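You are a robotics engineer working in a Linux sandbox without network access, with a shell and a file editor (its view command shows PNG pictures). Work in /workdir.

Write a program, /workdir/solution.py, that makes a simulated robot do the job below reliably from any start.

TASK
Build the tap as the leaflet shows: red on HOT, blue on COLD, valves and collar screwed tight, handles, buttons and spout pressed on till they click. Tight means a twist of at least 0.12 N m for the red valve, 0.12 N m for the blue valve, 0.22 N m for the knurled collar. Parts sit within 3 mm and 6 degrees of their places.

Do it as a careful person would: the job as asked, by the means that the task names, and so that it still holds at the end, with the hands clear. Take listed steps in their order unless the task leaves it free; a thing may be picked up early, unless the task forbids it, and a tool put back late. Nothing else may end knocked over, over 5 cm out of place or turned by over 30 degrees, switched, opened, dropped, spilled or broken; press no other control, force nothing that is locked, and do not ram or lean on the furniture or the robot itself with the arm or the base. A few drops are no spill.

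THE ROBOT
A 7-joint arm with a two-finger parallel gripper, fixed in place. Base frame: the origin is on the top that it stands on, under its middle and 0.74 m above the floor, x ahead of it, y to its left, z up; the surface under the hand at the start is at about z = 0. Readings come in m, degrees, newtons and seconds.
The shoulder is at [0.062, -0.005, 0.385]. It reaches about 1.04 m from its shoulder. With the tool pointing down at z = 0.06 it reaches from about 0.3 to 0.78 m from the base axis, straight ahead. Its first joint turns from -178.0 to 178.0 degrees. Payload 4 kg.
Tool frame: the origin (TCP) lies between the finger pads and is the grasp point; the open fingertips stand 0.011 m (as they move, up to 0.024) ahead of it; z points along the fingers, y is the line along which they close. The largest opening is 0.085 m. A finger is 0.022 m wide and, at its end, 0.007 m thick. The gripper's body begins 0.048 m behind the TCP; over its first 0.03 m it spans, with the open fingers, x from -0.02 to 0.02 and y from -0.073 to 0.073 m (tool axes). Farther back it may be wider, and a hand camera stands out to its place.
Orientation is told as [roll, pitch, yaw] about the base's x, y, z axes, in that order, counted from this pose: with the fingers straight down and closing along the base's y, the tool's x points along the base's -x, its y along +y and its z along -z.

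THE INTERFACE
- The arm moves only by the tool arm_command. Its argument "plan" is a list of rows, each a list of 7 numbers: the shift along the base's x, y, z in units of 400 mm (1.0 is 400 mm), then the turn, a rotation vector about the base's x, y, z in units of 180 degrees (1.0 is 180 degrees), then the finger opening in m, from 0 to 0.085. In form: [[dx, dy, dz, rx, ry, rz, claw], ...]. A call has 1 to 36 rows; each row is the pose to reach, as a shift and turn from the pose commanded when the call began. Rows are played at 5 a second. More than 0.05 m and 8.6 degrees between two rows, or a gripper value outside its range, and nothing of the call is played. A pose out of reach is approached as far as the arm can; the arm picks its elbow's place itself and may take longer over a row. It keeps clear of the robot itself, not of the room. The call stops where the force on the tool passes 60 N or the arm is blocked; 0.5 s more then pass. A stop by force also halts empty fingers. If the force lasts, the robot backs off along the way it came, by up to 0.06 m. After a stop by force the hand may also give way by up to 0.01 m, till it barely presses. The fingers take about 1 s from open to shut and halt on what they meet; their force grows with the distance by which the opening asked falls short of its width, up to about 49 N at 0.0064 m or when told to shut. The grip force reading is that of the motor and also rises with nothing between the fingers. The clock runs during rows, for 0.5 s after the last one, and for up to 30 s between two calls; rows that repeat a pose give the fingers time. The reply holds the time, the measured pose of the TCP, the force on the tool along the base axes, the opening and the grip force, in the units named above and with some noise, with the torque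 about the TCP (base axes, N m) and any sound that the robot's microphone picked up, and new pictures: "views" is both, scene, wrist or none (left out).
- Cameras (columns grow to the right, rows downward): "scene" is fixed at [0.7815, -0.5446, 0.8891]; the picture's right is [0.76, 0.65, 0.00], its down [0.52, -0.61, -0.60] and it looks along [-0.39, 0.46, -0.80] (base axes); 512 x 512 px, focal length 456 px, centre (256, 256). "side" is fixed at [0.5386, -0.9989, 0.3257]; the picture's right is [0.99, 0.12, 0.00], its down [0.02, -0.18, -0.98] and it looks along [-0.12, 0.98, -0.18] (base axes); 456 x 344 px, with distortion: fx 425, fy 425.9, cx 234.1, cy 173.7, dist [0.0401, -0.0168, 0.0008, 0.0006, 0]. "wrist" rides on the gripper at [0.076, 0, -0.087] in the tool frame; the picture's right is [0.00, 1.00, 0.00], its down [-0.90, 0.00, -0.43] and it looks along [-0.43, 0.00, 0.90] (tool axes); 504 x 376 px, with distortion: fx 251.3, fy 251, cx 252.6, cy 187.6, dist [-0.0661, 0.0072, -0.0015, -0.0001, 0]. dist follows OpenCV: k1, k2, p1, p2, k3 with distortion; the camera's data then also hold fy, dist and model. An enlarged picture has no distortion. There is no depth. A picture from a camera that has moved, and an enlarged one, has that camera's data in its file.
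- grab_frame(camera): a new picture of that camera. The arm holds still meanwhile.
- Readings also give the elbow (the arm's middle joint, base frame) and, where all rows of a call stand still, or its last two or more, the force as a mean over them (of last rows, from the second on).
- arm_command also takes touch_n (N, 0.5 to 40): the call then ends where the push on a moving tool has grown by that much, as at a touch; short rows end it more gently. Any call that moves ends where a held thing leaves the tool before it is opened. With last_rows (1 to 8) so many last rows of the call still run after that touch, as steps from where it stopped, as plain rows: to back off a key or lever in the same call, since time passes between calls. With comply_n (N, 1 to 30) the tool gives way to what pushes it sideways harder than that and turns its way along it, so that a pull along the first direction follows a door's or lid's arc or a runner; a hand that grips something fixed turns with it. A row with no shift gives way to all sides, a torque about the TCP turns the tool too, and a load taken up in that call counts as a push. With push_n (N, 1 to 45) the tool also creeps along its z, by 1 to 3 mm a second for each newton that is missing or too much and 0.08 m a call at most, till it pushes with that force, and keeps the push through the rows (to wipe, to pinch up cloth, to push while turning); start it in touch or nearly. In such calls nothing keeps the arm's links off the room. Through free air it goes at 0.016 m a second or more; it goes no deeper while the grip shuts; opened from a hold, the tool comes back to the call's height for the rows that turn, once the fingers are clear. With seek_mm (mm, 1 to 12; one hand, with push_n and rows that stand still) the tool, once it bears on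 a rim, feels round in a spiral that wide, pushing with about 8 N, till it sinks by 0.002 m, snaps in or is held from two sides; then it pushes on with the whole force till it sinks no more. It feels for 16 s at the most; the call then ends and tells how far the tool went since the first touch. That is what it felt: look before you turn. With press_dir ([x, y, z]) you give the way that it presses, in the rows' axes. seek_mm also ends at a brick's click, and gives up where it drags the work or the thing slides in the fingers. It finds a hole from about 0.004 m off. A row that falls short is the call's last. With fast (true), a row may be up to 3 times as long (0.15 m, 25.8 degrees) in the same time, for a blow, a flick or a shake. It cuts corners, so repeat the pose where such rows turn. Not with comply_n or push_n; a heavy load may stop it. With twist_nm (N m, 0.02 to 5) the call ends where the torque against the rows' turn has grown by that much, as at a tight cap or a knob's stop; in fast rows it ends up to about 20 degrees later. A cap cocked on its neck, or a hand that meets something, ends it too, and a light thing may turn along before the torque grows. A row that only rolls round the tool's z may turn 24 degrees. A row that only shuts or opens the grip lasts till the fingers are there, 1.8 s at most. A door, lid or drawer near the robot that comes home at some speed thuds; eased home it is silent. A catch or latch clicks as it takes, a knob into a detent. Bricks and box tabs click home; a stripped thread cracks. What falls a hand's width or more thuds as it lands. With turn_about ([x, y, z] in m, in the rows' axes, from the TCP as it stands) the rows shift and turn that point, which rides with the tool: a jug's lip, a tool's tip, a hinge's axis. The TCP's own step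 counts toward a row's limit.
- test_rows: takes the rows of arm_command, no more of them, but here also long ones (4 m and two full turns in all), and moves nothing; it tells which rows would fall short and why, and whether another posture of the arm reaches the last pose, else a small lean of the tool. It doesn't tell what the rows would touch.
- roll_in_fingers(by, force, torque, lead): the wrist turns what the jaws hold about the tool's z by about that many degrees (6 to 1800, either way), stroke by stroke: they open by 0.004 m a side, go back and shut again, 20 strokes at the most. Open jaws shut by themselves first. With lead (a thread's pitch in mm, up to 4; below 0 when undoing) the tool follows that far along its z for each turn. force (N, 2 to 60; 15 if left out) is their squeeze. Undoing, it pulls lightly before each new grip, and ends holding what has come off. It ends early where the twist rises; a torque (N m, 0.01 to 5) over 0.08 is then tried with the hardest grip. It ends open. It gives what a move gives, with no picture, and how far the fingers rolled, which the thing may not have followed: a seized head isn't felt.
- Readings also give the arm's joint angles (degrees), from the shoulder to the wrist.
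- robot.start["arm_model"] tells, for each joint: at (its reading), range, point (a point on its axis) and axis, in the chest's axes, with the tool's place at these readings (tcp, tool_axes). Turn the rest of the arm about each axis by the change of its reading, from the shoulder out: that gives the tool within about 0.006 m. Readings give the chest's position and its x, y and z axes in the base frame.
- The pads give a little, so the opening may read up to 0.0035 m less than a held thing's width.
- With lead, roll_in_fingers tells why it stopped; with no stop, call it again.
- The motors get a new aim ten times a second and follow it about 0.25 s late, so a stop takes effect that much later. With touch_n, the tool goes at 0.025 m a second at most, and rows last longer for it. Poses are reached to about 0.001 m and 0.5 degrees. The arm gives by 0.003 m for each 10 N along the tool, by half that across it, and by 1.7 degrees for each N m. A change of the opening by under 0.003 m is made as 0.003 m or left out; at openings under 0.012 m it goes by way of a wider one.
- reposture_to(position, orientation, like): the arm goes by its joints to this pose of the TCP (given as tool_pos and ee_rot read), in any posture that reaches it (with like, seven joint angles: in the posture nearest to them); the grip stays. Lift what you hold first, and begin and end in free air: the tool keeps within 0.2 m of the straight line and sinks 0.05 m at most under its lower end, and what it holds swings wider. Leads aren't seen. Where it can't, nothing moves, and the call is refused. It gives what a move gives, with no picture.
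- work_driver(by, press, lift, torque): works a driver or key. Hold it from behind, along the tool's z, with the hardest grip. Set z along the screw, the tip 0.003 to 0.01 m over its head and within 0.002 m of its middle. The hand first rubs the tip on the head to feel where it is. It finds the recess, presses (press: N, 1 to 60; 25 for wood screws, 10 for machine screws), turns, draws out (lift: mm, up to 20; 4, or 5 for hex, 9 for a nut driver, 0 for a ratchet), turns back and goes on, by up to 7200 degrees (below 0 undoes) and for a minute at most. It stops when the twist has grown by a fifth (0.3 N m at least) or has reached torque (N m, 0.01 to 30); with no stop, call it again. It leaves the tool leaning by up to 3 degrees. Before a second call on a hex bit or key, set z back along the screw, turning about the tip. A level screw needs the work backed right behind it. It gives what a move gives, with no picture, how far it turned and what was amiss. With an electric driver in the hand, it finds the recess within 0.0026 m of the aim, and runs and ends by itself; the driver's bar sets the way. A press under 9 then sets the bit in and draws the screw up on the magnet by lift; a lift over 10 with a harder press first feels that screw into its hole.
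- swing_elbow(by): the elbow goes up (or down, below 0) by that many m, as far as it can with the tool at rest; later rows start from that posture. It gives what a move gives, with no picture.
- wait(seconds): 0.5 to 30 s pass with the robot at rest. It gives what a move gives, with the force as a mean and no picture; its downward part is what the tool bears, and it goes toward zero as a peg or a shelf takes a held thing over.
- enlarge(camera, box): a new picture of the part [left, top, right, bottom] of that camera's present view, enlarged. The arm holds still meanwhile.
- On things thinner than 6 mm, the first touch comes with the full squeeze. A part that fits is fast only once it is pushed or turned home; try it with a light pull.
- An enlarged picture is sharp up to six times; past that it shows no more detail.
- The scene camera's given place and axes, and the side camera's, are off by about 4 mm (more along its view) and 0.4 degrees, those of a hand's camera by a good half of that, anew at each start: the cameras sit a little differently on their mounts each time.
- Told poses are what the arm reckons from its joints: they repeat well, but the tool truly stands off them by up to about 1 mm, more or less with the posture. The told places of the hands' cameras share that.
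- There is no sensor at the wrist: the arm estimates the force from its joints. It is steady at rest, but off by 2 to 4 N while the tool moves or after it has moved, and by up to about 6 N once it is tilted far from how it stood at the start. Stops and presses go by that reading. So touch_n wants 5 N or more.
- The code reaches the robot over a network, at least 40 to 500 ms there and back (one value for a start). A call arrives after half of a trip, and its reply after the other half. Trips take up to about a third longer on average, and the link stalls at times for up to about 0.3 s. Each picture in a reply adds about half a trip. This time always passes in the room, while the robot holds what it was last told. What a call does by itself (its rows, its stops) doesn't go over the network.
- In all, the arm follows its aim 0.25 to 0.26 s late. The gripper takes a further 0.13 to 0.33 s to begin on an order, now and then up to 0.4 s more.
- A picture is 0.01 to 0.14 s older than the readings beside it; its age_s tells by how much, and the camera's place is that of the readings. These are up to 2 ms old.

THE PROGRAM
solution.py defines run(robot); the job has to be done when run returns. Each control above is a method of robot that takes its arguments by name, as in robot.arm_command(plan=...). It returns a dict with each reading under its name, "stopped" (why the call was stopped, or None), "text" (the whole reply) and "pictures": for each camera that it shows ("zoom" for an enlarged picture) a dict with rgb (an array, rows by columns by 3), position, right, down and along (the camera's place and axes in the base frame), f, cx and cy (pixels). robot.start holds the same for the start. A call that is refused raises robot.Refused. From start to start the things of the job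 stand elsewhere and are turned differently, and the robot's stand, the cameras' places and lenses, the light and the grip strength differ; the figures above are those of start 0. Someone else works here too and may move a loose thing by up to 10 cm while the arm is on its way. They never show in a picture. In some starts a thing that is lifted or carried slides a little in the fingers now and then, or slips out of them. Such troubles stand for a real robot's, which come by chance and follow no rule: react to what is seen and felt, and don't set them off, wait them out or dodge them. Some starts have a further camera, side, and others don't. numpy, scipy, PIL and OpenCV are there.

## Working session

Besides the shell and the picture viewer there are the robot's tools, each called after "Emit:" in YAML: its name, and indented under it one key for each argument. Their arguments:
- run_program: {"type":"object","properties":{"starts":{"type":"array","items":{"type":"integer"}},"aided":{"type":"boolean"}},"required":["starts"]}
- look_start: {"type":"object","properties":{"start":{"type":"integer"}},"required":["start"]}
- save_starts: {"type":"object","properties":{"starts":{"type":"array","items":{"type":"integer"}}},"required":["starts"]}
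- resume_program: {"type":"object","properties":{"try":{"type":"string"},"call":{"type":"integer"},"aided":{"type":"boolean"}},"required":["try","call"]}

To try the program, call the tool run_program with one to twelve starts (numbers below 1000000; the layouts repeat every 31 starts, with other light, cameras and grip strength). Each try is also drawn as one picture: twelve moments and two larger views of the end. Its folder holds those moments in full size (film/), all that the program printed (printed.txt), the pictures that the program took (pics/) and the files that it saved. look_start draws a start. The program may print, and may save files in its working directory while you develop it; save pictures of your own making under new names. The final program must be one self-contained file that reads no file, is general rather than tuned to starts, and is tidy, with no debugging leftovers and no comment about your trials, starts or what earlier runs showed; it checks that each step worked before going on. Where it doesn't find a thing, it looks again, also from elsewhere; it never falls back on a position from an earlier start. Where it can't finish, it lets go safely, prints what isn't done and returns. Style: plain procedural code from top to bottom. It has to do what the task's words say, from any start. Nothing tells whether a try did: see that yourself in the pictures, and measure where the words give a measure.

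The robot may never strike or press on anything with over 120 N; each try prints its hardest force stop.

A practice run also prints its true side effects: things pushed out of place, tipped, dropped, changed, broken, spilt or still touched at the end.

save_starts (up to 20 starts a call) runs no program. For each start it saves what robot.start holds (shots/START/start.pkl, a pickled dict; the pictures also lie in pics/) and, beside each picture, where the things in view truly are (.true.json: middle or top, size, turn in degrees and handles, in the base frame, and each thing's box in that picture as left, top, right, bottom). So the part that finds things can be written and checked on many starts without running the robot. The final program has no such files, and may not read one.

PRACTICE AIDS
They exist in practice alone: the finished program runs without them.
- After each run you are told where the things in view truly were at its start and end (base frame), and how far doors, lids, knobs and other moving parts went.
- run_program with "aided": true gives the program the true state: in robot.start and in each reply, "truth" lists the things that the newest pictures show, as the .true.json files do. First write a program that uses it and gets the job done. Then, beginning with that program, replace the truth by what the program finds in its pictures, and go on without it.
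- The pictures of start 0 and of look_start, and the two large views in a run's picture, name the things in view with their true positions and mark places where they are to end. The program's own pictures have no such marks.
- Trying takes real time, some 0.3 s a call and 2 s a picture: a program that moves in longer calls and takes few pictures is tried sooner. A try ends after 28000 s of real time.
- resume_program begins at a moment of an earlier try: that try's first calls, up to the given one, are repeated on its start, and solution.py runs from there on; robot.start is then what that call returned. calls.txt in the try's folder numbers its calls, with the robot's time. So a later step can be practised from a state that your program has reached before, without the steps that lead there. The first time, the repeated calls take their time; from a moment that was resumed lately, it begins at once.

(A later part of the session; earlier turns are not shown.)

```bash
cd /workdir && cat src/e_look.py src/f_plan.py
```

```text
# ---------------------------------------------------------------- finding

LIKE_ENOUGH = 0.45


def new_camera(name, picture):
    pose = camera_pose(picture)
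    return SimpleNamespace(
        mount=inverse(now.tool) @ pose if name == 'wrist' else pose, fix=np.eye(4), grey=common_colour(picture['rgb']),
        lens=np.array([[picture['f'], 0, picture['cx']], [0, picture['f'], picture['cy']], [0, 0, 1]]),
        distortion=np.array(picture.get('dist', np.zeros(5))), size=np.array(picture['rgb'].shape[1::-1], float))


def look(name, point=None, window=0.0):
    """A new view through a camera: all of it, or a window of that height round a point."""
    camera = now.cameras[name]
    middle = half = camera.size / 2
    if point is not None:
        pose = (now.tool if name == 'wrist' else np.eye(4)) @ camera.mount @ camera.fix
        local = np.maximum(carry(inverse(pose), point), (-1, -1, 0.02))
        half = half * np.clip(window * camera.lens[0, 0] * norm(local) / local[2] ** 2 / camera.size[1], 1 / 6, 1)
        middle = cv2.projectPoints(local, np.zeros(3), np.zeros(3), camera.lens, camera.distortion)[0].ravel()
        middle = np.clip(middle, half, camera.size - half)
    box = np.clip([middle - half, middle + half], 0, camera.size).ravel()
    picture = now.robot.enlarge(camera=name, box=box.tolist())['pictures']['zoom']
    boxes = arm_boxes(now.joints, now.width)[:9 if name == 'wrist' else None] / MM
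    arm = placed(joined(*[block(*box.T, PLAIN) for box in boxes]), now.tool)
    view = new_view(picture, camera_pose(picture) @ camera.fix, camera.grey, arm)
    view.camera = name
    hide(view, arm, 2)
    return view


def other_meshes(*left_out):
    meshes = [placed(thing.rough, thing.pose) for thing in known_things(*left_out)]
    if now.held and all(now.held is not thing for thing in left_out):
        meshes.append(placed(now.held.rough, now.tool @ now.hold))
    return meshes


def on_table(points):
    if now.tap.pose is None:
        return norm(points) < 1.1
    return (abs(carry(inverse(now.tap.pose), points)[:, :2]) < (0.65, 0.42)).all(1)


def likeness(views, thing, pose, play, start, axes=np.eye(4)):
    """Fit a thing near that pose. Returns how like the pictures it is, from 0 to 1, and the fitted pose."""
    others = other_meshes(thing)
    pose, edges = fit(views, thing.mesh, pose, play, start, axes, others)
    return min(edges, colour_match(views[0], placed(thing.mesh, pose), others) + 0.15), pose


def examine(views, thing, poses, reach):
    """The best fit for a thing that rests within reach of one of these poses, and its likeness."""
    pose = best_match(views, thing, poses, thing.step / 2, reach)[1]
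    poses = [turn_about(centre_of(thing, pose), Z, yaw) @ pose for yaw in (0, -3, 3, -6, 6)]
    pose = best_match(views, thing, poses, thing.step / 3, 2 * thing.step)[1]
    tip = {'valve': 5, 'spout': 2, 'tap': 0.1, 'leaflet': 0.1}.get(thing.kind, 1.5)
    return likeness(views, thing, pose, [4 * MM, 4 * MM, 1.5 * MM, tip, tip, 4], thing.step)


def close_looks(view, thing, rests):
    """Close views of the likeliest places for a thing in a wide view, each with the poses to try there."""
    if thing.kind == 'leaflet':
        places = carry(now.tap.pose, [(x, y, 0) for x in (-0.2, 0, 0.2) for y in (0.2, 0.4)])
    else:
        places = blobs(view, thing.paint, centre_of(thing, rests[0])[2], thing.step, 0.8 * thing.reach, on_table)
    matches = best_first(best_match([view], thing, [shift(*place[:2], 0) @ rest for rest in rests], thing.step, thing.reach)
                         for place in places[:40])
    tried = [centre_of(other) for other in known_things() if other.size < 0.1]
    for score, pose in matches[:6]:
        centre = centre_of(thing, pose)
        if score > 0.2 and all(norm(centre - place) > 0.012 for place in tried):
            tried.append(centre)
            yield (look(view.camera, centre, thing.size + 0.025),
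                   [shift(*centre[:2], 0) @ rest for rest in rests] if thing.size < 0.1 else [pose])


def without_known(view, spared=()):
    for mesh in other_meshes():
        hide(view, mesh, 1, spared)
    return view


def find_in(camera, wanted):
    """Look for things in a camera's whole view, and make sure of each in a close view."""
    view = without_known(look(camera))
    for thing in wanted:
        facing = turn(Z, heading(now.tap.pose[:, 0]) if thing.kind == 'leaflet' else 0)
        for close, poses in close_looks(view, thing, [facing @ rest for rest in thing.rests]):
            score, pose = examine([close], thing, poses, 4 * thing.step)
            if score > LIKE_ENOUGH:
                thing.pose = pose
                hide(view, placed(thing.rough, pose), 1)
                break


def view_from_above(point, distance, earlier=()):
    """Take the wrist camera to where it has a free view down on a point, and another one than it had earlier.

    Returns whether it got there.
    """
    mount, points, poses, costs = now.cameras['wrist'].mount, obstacles(), [], []
    for side, tilt in itertools.product(range(-180, 180, 30), (0, 15, 30, 45, 60)):
        tool = hand_pose(point, heading(point - SHOULDER) + side, tilt) @ shift(-carry(mount, distance * Z))
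        seen = carry(inverse(tool @ mount), points)
        blocked = ((norm(seen[:, :2]) < 0.02) & (seen[:, 2] < distance - 0.03)).any()
        alike = any(angle_between((tool @ mount)[:3, 2], point - view.pose[:3, 3]) < 32 for view in earlier)
        poses.append(tool)
        costs.append(abs(side) / 90 + 4 * blocked + 8 * alike)
    try:
        go_to_any(poses, costs)
    except Mishap as mishap:
        print(f'looking: {mishap}')
        return False
    return True


def lookouts(hint=None):
    """Move the arm over more and more of the table, and name the cameras to look through meanwhile."""
    yield 'scene'
    places = [(carry(now.tap.pose, (x, y, 0)), 0.42) for y in (0.12, -0.2) for x in (0, -0.33, 0.33)]
    if hint is not None:
        places = sorted(places + [(hint * (1, 1, 0), 0.34)], key=lambda place: norm(place[0] - hint))
    for index, (place, distance) in enumerate(places):
        if view_from_above(place, distance):
            yield from ('wrist', 'scene') if index % 2 == 0 else ('wrist',)


def find(wanted):
    for camera in lookouts():
        find_in(camera, [thing for thing in wanted if thing.pose is None])
        if all(thing.pose is not None for thing in wanted):
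            break


def on_column(part, point):
    """Whether a point is at or over the top of the column that a part goes on."""
    x, y, z = carry(inverse(now.tap.pose), point)
    return math.hypot(x - part.x, y) < 0.04 and z > 0.06


def inside_tap(part, pose):
    """Whether a pose would have a part within the tap's board, or lower on a column than it can get."""
    x, y, z = carry(inverse(now.tap.pose), centre_of(part, pose))
    lowest = part.home + middle_of(part.mesh)[2] - 5 * MM if abs(x - part.x) < 0.02 else 0.07
    in_column = math.hypot(wrapped(x, 0.09), y) < 0.02 and z < lowest and part.kind != 'spout'
    return abs(x) < 0.14 and abs(y) < 0.05 and (z < 0.022 or in_column)


def refined(views, part, pose):
    """Likeness and pose of a part that is roughly in that pose in some views."""
    for degrees in (9, 6, 4):
        poses = [turn_about(centre_of(part, pose), axis, degrees) @ pose for axis in (0 * X, X, -X, Y, -Y, Z, -Z)]
        pose = search(views, part.rough, poses, part.step / 2, grid(part.step / 2, part.step, part.step))[0][1]
    return likeness(views, part, pose, [3 * MM] * 3 + [6] * 3, part.step)


def distinct(part, poses):
    """The first few of some poses that are clearly turned differently."""
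    axes, chosen = (0, 2) if part.kind == 'spout' else (2,), []
    for pose in poses:
        if all(max(angle_between(pose[:3, axis], other[:3, axis]) for axis in axes) > 33 for other in chosen):
            chosen.append(pose)
    return chosen[:5]


def pin_down(part, point):
    """Measure from two sides a part that lies near a point in any way at all, if it is there."""
    part.pose, part.last_seen, views, reach = None, point, [], 0.015 + part.size / 4
    spread_fingers(0.085)
    poses = [shift(point) @ attitude for attitude in attitudes(part)]
    for rise in (0, reach):
        if not view_from_above(point, 0.2 + part.size, views):
            return
        view = look('wrist', point, part.size + 0.07)
        views.append(view if on_column(part, point) else without_known(view, (WOOD, PLAIN)))
        matches = search(views, part.rough, poses, 0.6 * part.step, grid(part.step, reach, rise))
        poses = [pose for _, pose in matches if not inside_tap(part, pose)][:100]
    rests = [shift(*point[:2], 0) @ rest for rest in part.rests + part.tumbles]
    rests = [pose for _, pose in search(views, part.rough, rests, part.step / 2, grid(part.step / 2, reach))]
    fits = ([examine(views, part, [pose], part.step) for pose in distinct(part, rests)]
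            + [refined(views, part, pose) for pose in distinct(part, poses)])
    for score, pose in best_first(fits):
        if score > LIKE_ENOUGH and carry(pose, part.points)[:, 2].min() > -5 * MM and not inside_tap(part, pose):
            part.pose = pose
            break


def sightings(camera, part):
    """The two likeliest places for a part in a camera's view, however it may lie."""
    matches = []
    for close, poses in close_looks(without_known(look(camera), (WOOD, PLAIN)), part, part.rests + part.tumbles):
        matches.append(best_match([without_known(close, (WOOD, PLAIN))], part, poses, part.step / 2, 4 * part.step))
    return [centre_of(part, pose) for score, pose in best_first(matches)[:2] if score > 0.25]


def find_again(part):
    """Look for a part that was dropped or moved; first on its column, if that is where it was last."""
    hint, tried = part.last_seen, []
    if hint is not None and on_column(part, hint):
        pin_down(part, carry(now.tap.pose @ shift(part.x, 0, part.landing), middle_of(part.mesh)))
    for camera in lookouts(hint) if part.pose is None else ():
        for point in sightings(camera, part):
            if part.pose is None and all(norm(point - other) > 0.015 for other in tried):
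                tried.append(point)
                pin_down(part, point)
        if part.pose is not None:
            break
    if part.pose is None:
        part.last_seen = hint
        raise Mishap('it was not found')


def find_tap():
    """Find the tap in the scene camera's view and tell its HOT side by the labels; the arm makes way if need be."""
    tap, labels = now.tap, labels_mesh()
    for side in (None, 0, -60, 60):
        if side is not None:
            move(lifted(now.tool, max(0.4 - now.tool[2, 3], 0)))
            swing(np.array([side, -5, 0, 95, 0, 90, 0]))
        tap.pose = None
        find_in('scene', [tap])
        if tap.pose is not None:
            view = look('scene', centre_of(tap), 0.3)
            ways = [tap.pose, tap.pose @ turn(Z, 180)]
            inks = [ink_share(view, placed(labels, pose)) for pose in ways]
            if max(inks) > 2 * min(inks) + 0.03:
                tap.pose = ways[np.argmax(inks)]
                return
    tap.pose = None
    raise Mishap('the tap was not found')


def correct_camera(views, play, sway, start):
    """Fit the tap and the camera's mount together."""
    told = views[0].pose
    body = body_mesh(32) if views[0].camera == 'wrist' else now.tap.mesh
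    now.tap.pose, edges = fit(views, body, now.tap.pose, play, start, others=other_meshes(now.tap), sway=sway)
    camera = now.cameras[views[0].camera]
    camera.fix = camera.fix @ inverse(told) @ views[0].pose
    return edges


def measure_tap():
    """Look at the tap from all round, to learn its place and how the cameras truly sit."""
    tap, views = now.tap, []
    tap.pose = shift(*tap.pose[:2, 3], 0) @ turn(Z, heading(tap.pose[:, 0]))
    set_fingers(0.085)
    outwards = heading(tap.pose[:3, 3] - SHOULDER)
    for side, tilt in ((-120, 0), (0, 0), (120, 0), (60, -30)):
        options = list(itertools.product((0, -20, 20, -40, 40), (0.16, 0.2, 0.25)))
        go_to_any([hand_pose(carry(tap.pose, (0, 0, 0.06)), outwards + side + more, tilt) @ shift(0, 0, 0.06 - height)
                   for more, height in options], [abs(more) / 10 + 30 * height for more, height in options])
        if not views:
            tap.pose = best_match([look('wrist')], tap, [tap.pose], 1.5 * MM, 0.025)[1]
        views += [look('wrist', carry(tap.pose, (x, 0, 0.05)), 0.085) for x in (-0.09, 0, 0.09)]
    if correct_camera(views, [5 * MM, 5 * MM, 0.3 * MM, 0.03, 0.03, 1], [3 * MM] * 3 + [0.4] * 3, 3 * MM) < 0.3:
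        raise Mishap('the tap does not look as it should')
    views = [look('scene', carry(tap.pose, (x, 0, 0.03)), 0.18) for x in (-0.07, 0.07)]
    correct_camera(views, [0] * 6, [6 * MM] * 3 + [0.4] * 3, 8 * MM)


def get_to_know_the_table():
    find_tap()
    find([now.leaflet])
    measure_tap()
    score, pose = examine([look('scene')], now.leaflet, [now.leaflet.pose], 0.03) if now.leaflet.pose is not None else (0, None)
    if score > LIKE_ENOUGH:
        now.leaflet.pose = pose
    order = ['spout', 'rack', 'handle', 'collar', 'shroud', 'valve', 'button', 'liner']
    wanted = sorted([thing for thing in now.things if thing.kind in order], key=lambda thing: order.index(thing.kind))
    find(wanted)
    if wanted[0].pose is not None:
        now.holder.pose = shift(*wanted[0].pose[:2, 3], 0) @ turn(Z, heading(wanted[0].pose[:, 0]))


# ---------------------------------------------------------------- choosing grips

LIFT = 0.055


def grips(part, pose):
    """Ways to hold a part that rests in that pose: a cost, the tool's pose and the waist."""
    for place in part.waists:
        across = pose[:3, :3] @ place.across
        if abs(across[2]) > 0.4:
            continue
        down = unit(across[2] * across - Z)
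        level = shift(carry(pose, place.centre))
        level[:3, :3] = np.c_[np.cross(across, down), across, down]
        for tilt in (0, 15, -15, 30, -30, 45, -45, 60):
            sine, cosine = abs(math.sin(math.radians(tilt))), math.cos(math.radians(tilt))
            half = min(22 * MM, place.depth / (sine + 1e-9)) / 2
            on_pad = (np.sign(tilt) * (half - 11 * MM), 0, fingertip(place.width) - (place.depth - half * sine) / cosine)
            leaning = turn(Y, tilt) @ shift(-np.array(on_pad))
            for aside, up in itertools.product((0, 4, -4, 7, -7), (0, 0.45)):
                tool = level @ shift(aside * MM, 0, -up * place.depth) @ leaning
                x, _, z = carry(inverse(tool) @ pose, place.bearing).T
                if np.minimum(11 * MM - abs(x), fingertip(place.width) - z).max() > 2.5 * MM:
                    yield place.cost + (aside / 4) ** 2 + 3 * up, tool, place


def way_off(part, tool):
    """The direction in which the open hand leaves a part. A finger under the spout's arch cannot go straight up."""
    return -tool[:3, 2] if part.kind == 'spout' else Z


def tightness(gap):
    return 5 * (1 - gap / (8 * MM)) ** 2


def finger_room(tool, joints, width, rise, own, others, way=Z):
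    """Cost of coming along a line to a pose between things and shutting the fingers there, and the best opening."""
    shut = arm_boxes(joints, width)
    most = clearance(tool, shut, others, 8 * MM) if headroom(tool, shut) > MM else 0
    points, best = np.concatenate([own, others]), (MM, None)
    for spare in (16 * MM, 10 * MM, 6 * MM):
        gap, boxes = min(most, spare / 2), arm_boxes(joints, width + spare)
        for distance in (0, 0.012, 0.03, rise):
            if gap > best[0]:
                gap = clearance(shift(distance * way) @ tool, boxes, points, gap)
        if gap > best[0]:
            best = (gap, width + spare)
    if best[1] and has_way_out(shift(rise * way) @ tool, joints, others):
        return tightness(best[0]), best[1]
    return math.inf, None


def stack_top(part):
    """Height of the column that a part goes on, with what is on it already."""
    below = [other for other in now.parts if other.done and other.x == part.x]
    return max([0.07 if part.x else 0.082] + [other.home + other.mesh['faces'][..., 2].max() for other in below])


def seats(part):
    """The poses in which a part may come to rest on the tap, and how far over them it hovers first."""
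    poses = [now.tap.pose @ shift(part.x, 0, part.landing) @ turn(Z, spin) for spin in part.spins]
    return poses, stack_top(part) + 0.03 - part.landing


def choose_put(part, hold, width, targets, rise, start, others):
    """The best of some poses to put a part in that is held in this way, and its cost."""
    def judge(option):
        target, tool, joints = option
        fall = np.clip(1.5 * MM - headroom(tool, arm_boxes(joints, width)), 0, 8 * MM)
        target, tool = lifted(target, fall), lifted(tool, fall)
        cost, opening = finger_room(tool, joints, width, rise, carry(target, part.points), others, way_off(part, tool))
        return cost + fall / (2 * MM), SimpleNamespace(target=target, joints=joints, opening=opening, rise=rise)

    options = []
    for target in targets:
        tool = target @ inverse(hold)
        cost, joints = awkwardness(tool, rise, start) if tool[2, 2] < -0.4 else (math.inf, None)
        options.append((cost, (target, tool, joints)))
    return cheapest(options, judge, 1)


def choose_grip(part, pose, targets_for, others):
    """The best grip on a part in that pose that also lets it be put in one of the poses from targets_for."""
    def judge(option):
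        tool, place, joints = option
        if clearance(tool, arm_boxes(joints, place.width + 3 * MM), own, MM) == 0:
            return math.inf, None
        cost, opening = finger_room(tool, joints, place.width, LIFT, own, others)
        hold = inverse(tool) @ pose
        if opening:
            cost += choose_put(part, hold, place.width, *targets_for(tool, place), joints, others)[0]
        return cost, SimpleNamespace(hold=hold, width=place.width, joints=joints, opening=opening)

    own, options = carry(pose, part.points), []
    for extra, tool, place in grips(part, pose):
        cost, joints = awkwardness(tool, LIFT, now.joints)
        options.append((cost + extra, (tool, place, joints)))
    return cheapest(options, judge, 1.5)[1]


def grip_for_seat(part, pose, others):
    on_tap, rise = seats(part)
    return choose_grip(part, pose, lambda _, place: (on_tap if norm(place.centre[:2]) < 5 * MM else [], rise), others)


def can_grip(part, pose, others):
    return choose_grip(part, pose, lambda *_: ([pose], LIFT), others) is not None


def free_spots(part, others):
    """A few places on the table with room all round, in easy reach and away from its edges."""
    offsets = np.array(list(itertools.product(np.arange(-0.5, 0.51, 0.025), np.arange(-0.3, 0.2, 0.025), [0])))
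    spots, others = carry(now.tap.pose, offsets) * (1, 1, 0), others[::3]
    room = np.array([(norm(others[:, :2] - spot[:2]) - 0.7 * np.minimum(others[:, 2], 0.15)).min() for spot in spots])
    costs = (5 * abs(norm((spots - SHOULDER)[:, :2]) - 0.52) + norm(spots - centre_of(part)) + 2 * norm(offsets)
             + 10 * np.maximum(0.2 - spots[:, 0], 0) + 60 * np.maximum(0.035 + part.size / 2 - room, 0))
    for _ in range(3):
        spot = spots[np.argmin(costs)]
        costs[norm(spots - spot) < 0.1] = math.inf
        yield spot


def table_poses(part, pose, spot, across=X, tilt=None):
    """Poses at a spot in which to put a part down: as it lies in that pose, or tipped about the fingers' line."""
    attitudes = [shift(-pose[:3, 3]) @ pose]
    if tilt is not None:
        change = angle_between(pose[:3, 2], Z) - tilt
        attitudes = [turn(across, way * change) @ attitudes[0] for way in (1, -1)]
    rests = [resting(part.solid, attitude, 0) for attitude in attitudes
             if tilt is None or abs(angle_between(attitude[:3, 2], Z) - tilt) < 12]
    return [shift(spot) @ turn(Z, yaw) @ rest for rest in rests for yaw in ROUND]


def grip_for_righting(part, pose, spot, others):
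    """A grip by which a part in that pose can be put down more upright at a spot, and the poses for that.

    A part that stands on its head goes on its side first; a handle is let go where it topples the right way.
    """
    def righted(tool, _=None):
        return table_poses(part, pose, spot, tool[:3, 1], goal), LIFT

    tilt = angle_between(pose[:3, 2], Z)
    goals = [0] if tilt < 105 else [tilt - 103] if part.kind == 'handle' else [90, 103]
    for goal in goals if tilt > 10 and part.kind not in ('valve', 'spout') else ():
        grip = choose_grip(part, pose, righted, others)
        if grip:
            return grip, righted(pose @ inverse(grip.hold))[0]
    return None, []


def plan_pick(part):
    """A grip that takes a part to the tap or else to a free spot, where it lies more upright or can be gripped better."""
    def leads_on(pose):
        return grip_for_seat(part, pose, others) or grip_for_righting(part, pose, spot, others)[0]

    others = obstacles(part)
    grip, part.detour = grip_for_seat(part, part.pose, others), []
    if grip or not can_grip(part, part.pose, others):
        return grip
    for spot in free_spots(part, others):
        grip, part.detour = grip_for_righting(part, part.pose, spot, others)
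        if not grip:
            poses = table_poses(part, part.pose, spot)
            part.detour = list(filter(leads_on, poses[::2])) or poses
            grip = choose_grip(part, part.pose, lambda *_: (part.detour, LIFT), others)
        if grip:
            return grip
    return None


def slides_for(part, others):
    """Shifts over the table by which a part runs into nothing, with costs: best is where it can then be gripped."""
    own, tree = carry(part.pose, part.points)[::4], KDTree(others)
    for slide in np.concatenate([0.05 * circle(16), 0.1 * circle(16)]):
        rooms = [tree.query(own + share * slide)[0].min() for share in (0, 0.05, 0.1, 0.2, 0.4, 0.6, 0.8, 1)]
        if min(rooms) > min(rooms[0] - MM, 5 * MM):
            pose = shift(slide) @ part.pose
            yield (10 * norm(centre_of(part, pose) - centre_of(now.tap)) + 20 * norm(slide) - 300 * min(rooms[-1], 0.04)
                   + (0 if can_grip(part, pose, others) else 20 + 3 * now.repeats * now.dice.random())), slide


def drawn_back(tool):
    """The pose from which the fingertips come to a place along their own line, under whatever hangs over it."""
    return lifted(tool, 0.01) @ shift(0, 0, -LIFT)


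def plan_drag(part):
    """Where to set the shut fingertips on a part, in which posture, and how to draw it to where it has more room."""
    def judge(option):
        tool, joints, slide = option
        end = shift(slide) @ tool
        way = [drawn_back(tool), lifted(tool, 0.01), lifted(tool, -3 * MM), shift(slide / 2) @ tool, end,
               lifted(end, 0.01), drawn_back(end)]
        boxes = arm_boxes(joints, 0)
        if headroom(tool, boxes) < 8 * MM or not all(can_stay_in(joints, pose) for pose in way):
            return math.inf, None
        gap = min(clearance(pose, boxes, others, 8 * MM) for pose in way)
        return tightness(gap) if gap > MM and has_way_out(way[0], joints, others) else math.inf, option

    own, others, options = carry(part.pose, part.points), obstacles(part), []
    top, slides = own[own[:, 2] > own[:, 2].max() - 2 * MM].mean(0), list(slides_for(part, others))
    for side, tilt, spin in itertools.product(ROUND, (0, 20, 40, 55), (0, 90, 180, 270)):
        tool = hand_pose(top, side, tilt) @ turn(Z, spin)
        tool = tool @ shift(*np.sign(tool[2, :2].round(2)) * (11 * MM, 7 * MM), -fingertip(0))
        jams_in_bore = part.kind == 'liner' and abs(tool[2, 0]) < 0.3
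        cost, joints = awkwardness(drawn_back(tool), 0, now.joints)
        options += [(cost + more, (tool, joints, slide)) for more, slide in slides if not jams_in_bore]
    return cheapest(options, judge)[1]
```

```bash
cd /workdir && cat src/g_job.py src/h_run.py
```

```text
# ---------------------------------------------------------------- handling a part

def with_letter(view, part, pose):
    """A button's pose with x along its letter's right; other parts keep theirs."""
    if part.kind != 'button':
        return pose
    degrees, sureness = letter_turn(view, pose, part.paint)
    return pose @ turn(Z, wrapped(degrees, 360 / len(part.spins))) if sureness > 0.5 else pose


def lose(part, reason):
    part.last_seen, part.pose = now.tool[:3, 3] if now.held else centre_of(part), None
    now.held = None
    raise Mishap(reason)


def close_views(part, pose, border):
    """Close views of a part. The wrist camera sees the spout edge on, so for that the scene camera looks too."""
    cameras = ('wrist', 'scene') if part.kind == 'spout' else ('wrist',)
    return [look(camera, centre_of(part, pose), part.size + border) for camera in cameras]


def look_again(part):
    """Measure a loose part from close by."""
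    views = close_views(part, part.pose, 0.04)
    score, pose = examine(views, part, [part.pose], 0.012)
    if score < LIKE_ENOUGH:
        lose(part, 'it is not where it was')
    part.pose = with_letter(views[0], part, pose)


def reach_down(tool):
    move(tool, step=0.005, touch_n=12)
    if miss(tool) > 3 * MM:
        move(lifted(tool, LIFT))
        raise Mishap('the fingers met something on the way down')


def drag_clear(part):
    """Draw a part that has no room for the fingers away from what stands round it."""
    tool, joints, slide = plan_drag(part) or (None, None, None)
    if tool is None:
        lose(part, 'there is no room to grip it')
    set_fingers(0)
    travel(drawn_back(tool), joints)
    settle(lifted(tool, 0.01))
    move(lifted(tool, -6 * MM), step=2 * MM, touch_n=6)
    move(lifted(now.aim, -2.5 * MM))
    move(shift(slide) @ now.aim, step=4 * MM, touch_n=20)
    move(lifted(now.aim, 0.012))
    move(drawn_back(shift(slide) @ tool))
    pin_down(part, centre_of(part) + slide)


def pick_up(part):
    for _ in range(4):
        grip, planned = plan_pick(part), part.pose
        if not grip:
            return drag_clear(part)
        spread_fingers(grip.opening)
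        travel(lifted(part.pose @ inverse(grip.hold), LIFT), grip.joints)
        look_again(part)
        if part.kind == 'button':
            grip.hold = grip.hold @ turn(Z, heading((inverse(planned) @ part.pose)[:, 0]))
        tool, others = part.pose @ inverse(grip.hold), obstacles(part)
        targets = (part.detour, LIFT) if part.detour else seats(part)
        opening = finger_room(tool, now.joints, grip.width, LIFT, carry(part.pose, part.points), others)[1]
        if (opening and miss(lifted(tool, LIFT)) < 0.012
                and choose_put(part, grip.hold, grip.width, *targets, now.joints, others)[1]):
            break
    else:
        raise Mishap('no grip suits it')
    set_fingers(opening)
    settle(lifted(tool, 0.03))
    reach_down(tool)
    set_fingers(0)
    if not -5 * MM < now.width - grip.width < 2.5 * MM:
        set_fingers(opening)
        move(lifted(tool, LIFT))
        raise Mishap('the fingers did not close on it')
    now.held, now.hold, now.held_width, now.tries, now.clicked = part, inverse(now.tool) @ part.pose, now.width, 0, False
    now.hold[1, 3] = grip.hold[1, 3]
    room = KDTree(others).query(carry(lifted(part.pose, LIFT), part.points))[0].min()
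    move(lifted(tool, LIFT if room > 5 * MM or part.kind == 'spout' else 0.03), step=0.02)


def check_hold(part):
    if now.width < 3 * MM:
        lose(part, 'it slipped out of the fingers')


def measure_hold(part, more_views=()):
    """See how the part truly sits between the fingers. Returns whether it could be made out."""
    def fitted(pose, play):
        play = [3 * MM] * 3 + [3] * 3 if part.kind == 'spout' else play
        return fit([*views, *more_views], part.mesh, pose, play, 2 * MM, now.tool, other_meshes(part))

    check_hold(part)
    expected = now.tool @ now.hold
    views = close_views(part, expected, 0.02)
    pose, edges = fitted(expected, [2 * MM, 0.3 * MM, MM, 1, 2, 1])
    if edges < 0.6:
        pads = carry(now.tool, (0, 0, fingertip(now.width) - 8 * MM))
        turned_poses = [turn_about(pads, now.tool[:3, 1], degrees) @ expected for degrees in range(-40, 41, 5)]
        slides = grid(1.5 * MM, 0.014)[:, [0, 2, 1]] @ now.tool[:3, :3].T
        slid = search(views, part.rough, turned_poses, part.step / 2, slides)[0][1]
        slid = refined(views, part, slid)[1] if part.kind == 'spout' else slid
        slid, found = fitted(slid, [3 * MM, 0.3 * MM, 3 * MM, 1, 6, 2])
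        pose, edges = (slid, found) if found > edges + 0.03 else (pose, edges)
    if edges > 0.35:
        now.hold = inverse(now.tool) @ with_letter(views[0], part, pose)
    return edges > 0.35


def column_in(view, part):
    """The tap's pose, corrected by where this view shows the column that a part goes on."""
    below = [other for other in now.parts if other.done and other.x == part.x]
    stack = joined(column_mesh(part.x / MM, 32), *[placed(other.mesh, inverse(now.tap.pose) @ other.pose) for other in below])
    pose, edges = fit([view], stack, now.tap.pose, [MM, MM, 0.1 * MM, 0, 0, 0], 1.5 * MM, others=other_meshes(now.tap, *below))
    return pose if edges > 0.3 else now.tap.pose


def let_go(part, opening, rise):
    """Ease off, open the fingers and lift the hand."""
    ease_off()
    part.pose, now.held = now.tool @ now.hold, None
    set_fingers(opening)
    move(shift(rise * way_off(part, now.aim)) @ now.aim, step=0.02)


def put_on_table(part):
    """Put the held part down on a free spot: as planned, else upright, else as it lay."""
    def choices():
        yield part.detour
        for spot in free_spots(part, others):
            if part.kind not in ('valve', 'spout'):
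                yield table_poses(part, now.tool @ now.hold, spot, now.tool[:3, 1], 0)
            yield table_poses(part, part.pose, spot)

    check_hold(part)
    others = obstacles()
    puts = (choose_put(part, now.hold, now.held_width, targets, LIFT, now.joints, others)[1] for targets in choices())
    put = next(filter(None, puts), None)
    if not put:
        raise Mishap('there is no room to put it down')
    travel(lifted(put.target, LIFT) @ inverse(now.hold), put.joints)
    measure_hold(part)
    tool = put.target @ inverse(now.hold)
    move(lifted(tool, 0.015))
    move(lifted(tool, -4 * MM), step=2 * MM, touch_n=6)
    check_hold(part)
    let_go(part, put.opening, LIFT)
    part.last_seen, part.pose = centre_of(part), None


def press_home(deep_enough=-math.inf):
    """Push harder and harder on what the hand bears on, till it clicks or the hand is that low."""
    for force in (30, 45, 45, None):
        if force:
            push_down(force)
        else:
            move(lifted(now.aim, -3 * MM), step=MM, touch_n=12)
        if now.clicked or now.tool[2, 3] < deep_enough:
            return True
    return False


def line_up(part, put):
    """Hover over the column till the wrist camera shows the part right above it. Returns the tool's pose to go to."""
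    travel(lifted(put.target, put.rise) @ inverse(now.hold), put.joints)
    for _ in range(3):
        view = look('wrist', carry(now.tap.pose, (part.x, 0, stack_top(part) - 0.005)), 0.085)
        if not measure_hold(part, [view]):
            raise Mishap('it cannot be made out between the fingers')
        target = column_in(view, part) @ inverse(now.tap.pose) @ put.target
        tool = target @ inverse(now.hold)
        put.opening = finger_room(tool, now.joints, now.held_width, put.rise, carry(target, part.points), obstacles(),
                                  way_off(part, tool))[1]
        if miss(lifted(tool, put.rise)) > 0.02 or not put.opening:
            break
        if miss(lifted(tool, put.rise)) < 4 * MM:
            return tool
        move(lifted(tool, put.rise))
    raise Mishap('it sits differently in the fingers')


def put_on_tap(part, put):
    """Lower the held part on to its column. A button is only set down, for it must click with one even push.

    The spout is pressed home at once, in the grip, which may slide down it meanwhile.
    """
    tool = line_up(part, put)
    settle(lifted(tool, put.rise - 0.026))
    move(lifted(tool, 0.5 * MM if part.kind == 'button' else -3 * MM), step=2 * MM, touch_n=10)
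    check_hold(part)
    if now.tool[2, 3] - tool[2, 3] > 2.5 * MM:
        push_down(12, seek_mm=4)
    if now.tool[2, 3] - tool[2, 3] > 2.5 * MM:
        move(lifted(tool, put.rise), step=0.02)
        raise Mishap('it does not go on')
    if part.kind == 'spout':
        press_home()
        now.hold = inverse(now.tool) @ lifted(put.target, part.home - part.landing)
    let_go(part, put.opening, max(put.rise, 0.045))


def deliver(part):
    """Take the held part to the tap or, where this grip will not do, to the table."""
    check_hold(part)
    now.tries += 1
    put = choose_put(part, now.hold, now.held_width, *seats(part), now.joints, obstacles())[1]
    if put and now.tries <= 3 and not part.detour:
        put_on_tap(part, put)
    else:
        put_on_table(part)
        pin_down(part, part.last_seen)


def stand_over(part, turned_by=0):
    """Bring the open hand upright over a part on the tap."""
    spread_fingers(max(now.opening, 0.05))
    above = carry(now.tap.pose, (part.x, 0, carry(part.pose, part.points)[:, 2].max() + 0.05))
    turns = np.arange(-180, 180, 15)
    go_to_any([hand_pose(above, heading(now.tool[:, 0]) + turned_by + more) for more in turns], abs(turns) / 100)


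def inspect(part):
    """Measure how a part sits on its column."""
    views = close_views(part, lifted(part.pose, -0.01), 0.05)
    tap = column_in(views[0], part)
    spins = range(0, 60, 15) if part.kind == 'valve' else [0]
    guesses = [lifted(part.pose, rise) @ turn(Z, spin) for spin in spins for rise in (0, 3 * MM, -3 * MM)]
    score, pose = best_first(likeness(views, part, guess, [MM, MM, 2 * MM, 2, 2, 5], 2 * MM) for guess in guesses)[0]
    if score > LIKE_ENOUGH:
        part.pose = now.tap.pose @ inverse(tap) @ with_letter(views[0], part, pose)
    return score > LIKE_ENOUGH


def sits(part, height):
    """Whether a part stands on its column, rightly turned and no higher than that."""
    if part.pose is None or now.held:
        return False
    pose = inverse(now.tap.pose @ shift(part.x, 0, 0)) @ part.pose
    twist = abs(wrapped(heading(pose[:, 0]), 360 / len(part.spins))) if part.spins is not ROUND else 0
    return (norm(pose[:2, 3]) < 2.5 * MM and part.home - 6 * MM < pose[2, 3] < height
            and angle_between(pose[:3, 2], Z) < 6 and twist < 4)


def seen_to_sit(part, height):
    """Look at a part on the tap, and in doubt from other sides too."""
    seen = False
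    for turned_by in (0, 60, 60):
        stand_over(part, turned_by)
        if inspect(part):
            seen = True
            if sits(part, height):
                return True
    if not seen:
        lose(part, 'it is not on its column')
    return False


def screw_tight(part):
    width, tips, torque = (0.0277, 23 * MM, 0.35) if part.kind == 'valve' else (0.043, 10 * MM, 0.45)
    set_fingers(width + 0.016)
    tool = hand_pose(carry(now.tap.pose, (part.x, 0, 0)), heading(now.aim[:, 0]))
    tool[2, 3] = part.pose[2, 3] + tips + fingertip(width)
    settle(lifted(tool, 0.025))
    reach_down(tool)
    stops = 0
    for _ in range(8):
        command('roll_in_fingers', by=90 if stops else 720, force=30, torque=torque, lead=1.5)
        now.opening = now.width
        stops = stops + 1 if 'twist' in (now.stop or '') else 0
        if stops == 2:
            break
    part.pose = lifted(part.pose, now.tool[2, 3] - tool[2, 3])
    move(lifted(now.aim, 0.06))
    return stops == 2


def press_on(part):
    """Press on a part with the fingertips. The liner is home without a click."""
    opening = 0.021 if part.kind == 'liner' else 0
    set_fingers(opening)
    top = part.home + part.mesh['faces'][..., 2].max()
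    tool = hand_pose(carry(now.tap.pose, (part.x, 0, top + fingertip(opening))), heading(now.aim[:, 0]))
    settle(lifted(tool, part.landing - part.home + 0.005))
    home = press_home(tool[2, 3] + 1.5 * MM if part.kind == 'liner' else -math.inf)
    part.pose = lifted(part.pose, now.tap.pose[2, 3] + part.home + now.tool[2, 3] - tool[2, 3] - part.pose[2, 3])
    move(lifted(now.aim, 0.06))
    return home


def fasten(part):
    """Returns whether the part was felt or heard to be fast."""
    if part.kind in ('valve', 'collar'):
        return screw_tight(part)
    if part.kind in ('handle', 'button', 'liner'):
        return press_on(part)
    return part.kind == 'shroud' or now.clicked


def fetch(part):
    """Pick a part up and put it on the tap, or first on a better spot."""
    if not now.held:
        pick_up(part)
    if now.held:
        deliver(part)


def install(part):
    """Do one step of the leaflet, trying again after each mishap."""
    mishaps = []
    for attempt in range(24):
        now.repeats = max(mishaps.count(mishaps[-1]) - 1 if mishaps else 0, attempt // 4)
        if now.repeats > 7:
            break
        try:
            if part.pose is None:
                back_off()
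                spread_fingers(0.085)
                find_again(part)
            if not sits(part, part.landing + 3 * MM) or part.kind == 'spout' and not now.clicked:
                fetch(part)
            if part.pose is None or not on_column(part, carry(part.pose, 0.03 * Z)):
                continue
            if not seen_to_sit(part, part.landing + 3 * MM):
                raise Mishap('it does not sit right')
            if not fasten(part) or not seen_to_sit(part, part.home + 2.8 * MM):
                raise Mishap('it is not home')
            spin = heading((inverse(now.tap.pose) @ part.pose)[:, 0])
            part.pose, part.done = now.tap.pose @ shift(part.x, 0, part.home) @ turn(Z, spin), True
            return
        except Mishap as mishap:
            print(f'{part.name}: {mishap}')
            mishaps.append(str(mishap))


# ---------------------------------------------------------------- the job

def begin(robot):
    now.robot, now.clicked, now.held, now.hold, now.opening = robot, False, None, None, 0.085
    take_readings(robot.start)
    now.aim, now.aim_weight, now.repeats, now.dice = now.tool, 2, 0, np.random.default_rng(0)
    now.cameras = {name: new_camera(name, robot.start['pictures'][name]) for name in ('scene', 'wrist')}
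    now.tap, now.leaflet, now.rack, now.holder = new_fixtures()
    now.parts = new_parts()
    now.things = [now.tap, now.leaflet, now.rack, now.holder, *now.parts]


def build():
    for part in now.parts:
        install(part)
        if not part.done:
            break


def withdraw():
    """Set down what is still held and take the hand up and away."""
    if now.held:
        try:
            put_on_table(now.held)
        except Mishap:
            if now.held:
                move(lifted(now.aim, -now.tool[2, 3]), step=0.01, touch_n=6)
                let_go(now.held, now.width + 0.016, LIFT)
    back_off()


def run(robot):
    begin(robot)
    for stage in (get_to_know_the_table, build, withdraw):
        try:
            if stage is not build or now.tap.pose is not None:
                stage()
        except Mishap as mishap:
            print(mishap)
    missing = [part.name for part in now.parts if not part.done]
    print('Not done: ' + ', '.join(missing) if missing else 'The tap is built.')
```

```bash
cd /workdir && cp -r src old/src_044 && awk 'length>120{print FILENAME": "FNR": "$0}' src/*.py; cat dev/ed.py
```

```text
src/a_geo.py: 186:     return skin([carry(spout_line(s), circle(facets) * r * MM) / MM for r, s, _ in profile], [p[2] for p in profile[:-1]])
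src/a_geo.py: 215:     panels = [block((x, x + 81), (-0.5, 0), z, PAPER) for x in np.arange(-202.5, 200, 81) for z in ((9, 141), (141, 273))]
src/b_see.py: 216:     edges = (nx * nx - ny * ny) @ layers.take(cells[len(spots):] + 8) + 2 * nx * ny @ layers.take(cells[len(spots):] + 9)
src/c_things.py: 36:     return [SimpleNamespace(centre=carry(pose, centre) * MM, bearing=carry(pose, bearing) * MM, across=carry(pose, across),
src/c_things.py: 37:                             width=width * MM, depth=depth * MM, cost=cost) for pose in (turn(Z, degrees) for degrees in turns)]
src/c_things.py: 61:                                           'liner': (27, 32, 4.5, (-4, 4), 31.2), 'collar': (17, 42.8, 7.5, (-17, 6), 24.2)}[kind]
src/c_things.py: 87:     part.spins = {'handle': (0, 90, 180, 270), 'button': (0, 180) if paint == RED else (0,), 'spout': (0,)}.get(kind, ROUND)
src/d_arm.py: 13: JOINT_LOW, JOINT_HIGH = np.array([(-165, 165), (-120, 120), (-1, 1), (12, 142), (-165, 165), (-110, 110), (-160, 160)]).T
src/d_arm.py: 17: STAND = surface_points(joined(block((-105, 125), (-130, 227), (0, 102), PLAIN), block((5, 115), (-55, 55), (100, 450), PLAIN),
src/e_look.py: 71:     matches = best_first(best_match([view], thing, [shift(*place[:2], 0) @ rest for rest in rests], thing.step, thing.reach)
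src/e_look.py: 271:     score, pose = examine([look('scene')], now.leaflet, [now.leaflet.pose], 0.03) if now.leaflet.pose is not None else (0, None)
src/f_plan.py: 20:             on_pad = (np.sign(tilt) * (half - 11 * MM), 0, fingertip(place.width) - (place.depth - half * sine) / cosine)
src/f_plan.py: 154:     """A grip that takes a part to the tap or else to a free spot, where it lies more upright or can be gripped better."""
src/g_job.py: 83:     now.held, now.hold, now.held_width, now.tries, now.clicked = part, inverse(now.tool) @ part.pose, now.width, 0, False
src/g_job.py: 120:     stack = joined(column_mesh(part.x / MM, 32), *[placed(other.mesh, inverse(now.tap.pose) @ other.pose) for other in below])
src/g_job.py: 121:     pose, edges = fit([view], stack, now.tap.pose, [MM, MM, 0.1 * MM, 0, 0, 0], 1.5 * MM, others=other_meshes(now.tap, *below))
import re
def sub(path, old, new, count=1):
    path='/workdir/src/'+path+('' if path.endswith('.py') else '.py')
    s=open(path).read()
    assert old in s, (path, old[:60])
    open(path,'w').write(s.replace(old,new) if count==0 else s.replace(old,new,count))
def swap(path, name, new):
    path='/workdir/src/'+path+('' if path.endswith('.py') else '.py')
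    s=open(path).read()
    start=s.index('\ndef %s('%name)+1
    m=re.search(r'\n\n\n(?=\S)', s[start:])
    end=start+m.start() if m else len(s.rstrip('\n'))
    if new.strip(): open(path,'w').write(s[:start]+new.strip('\n')+s[end:])
    else: open(path,'w').write((s[:start]+s[end+3:]) if m else s[:start].rstrip('\n')+'\n')
```

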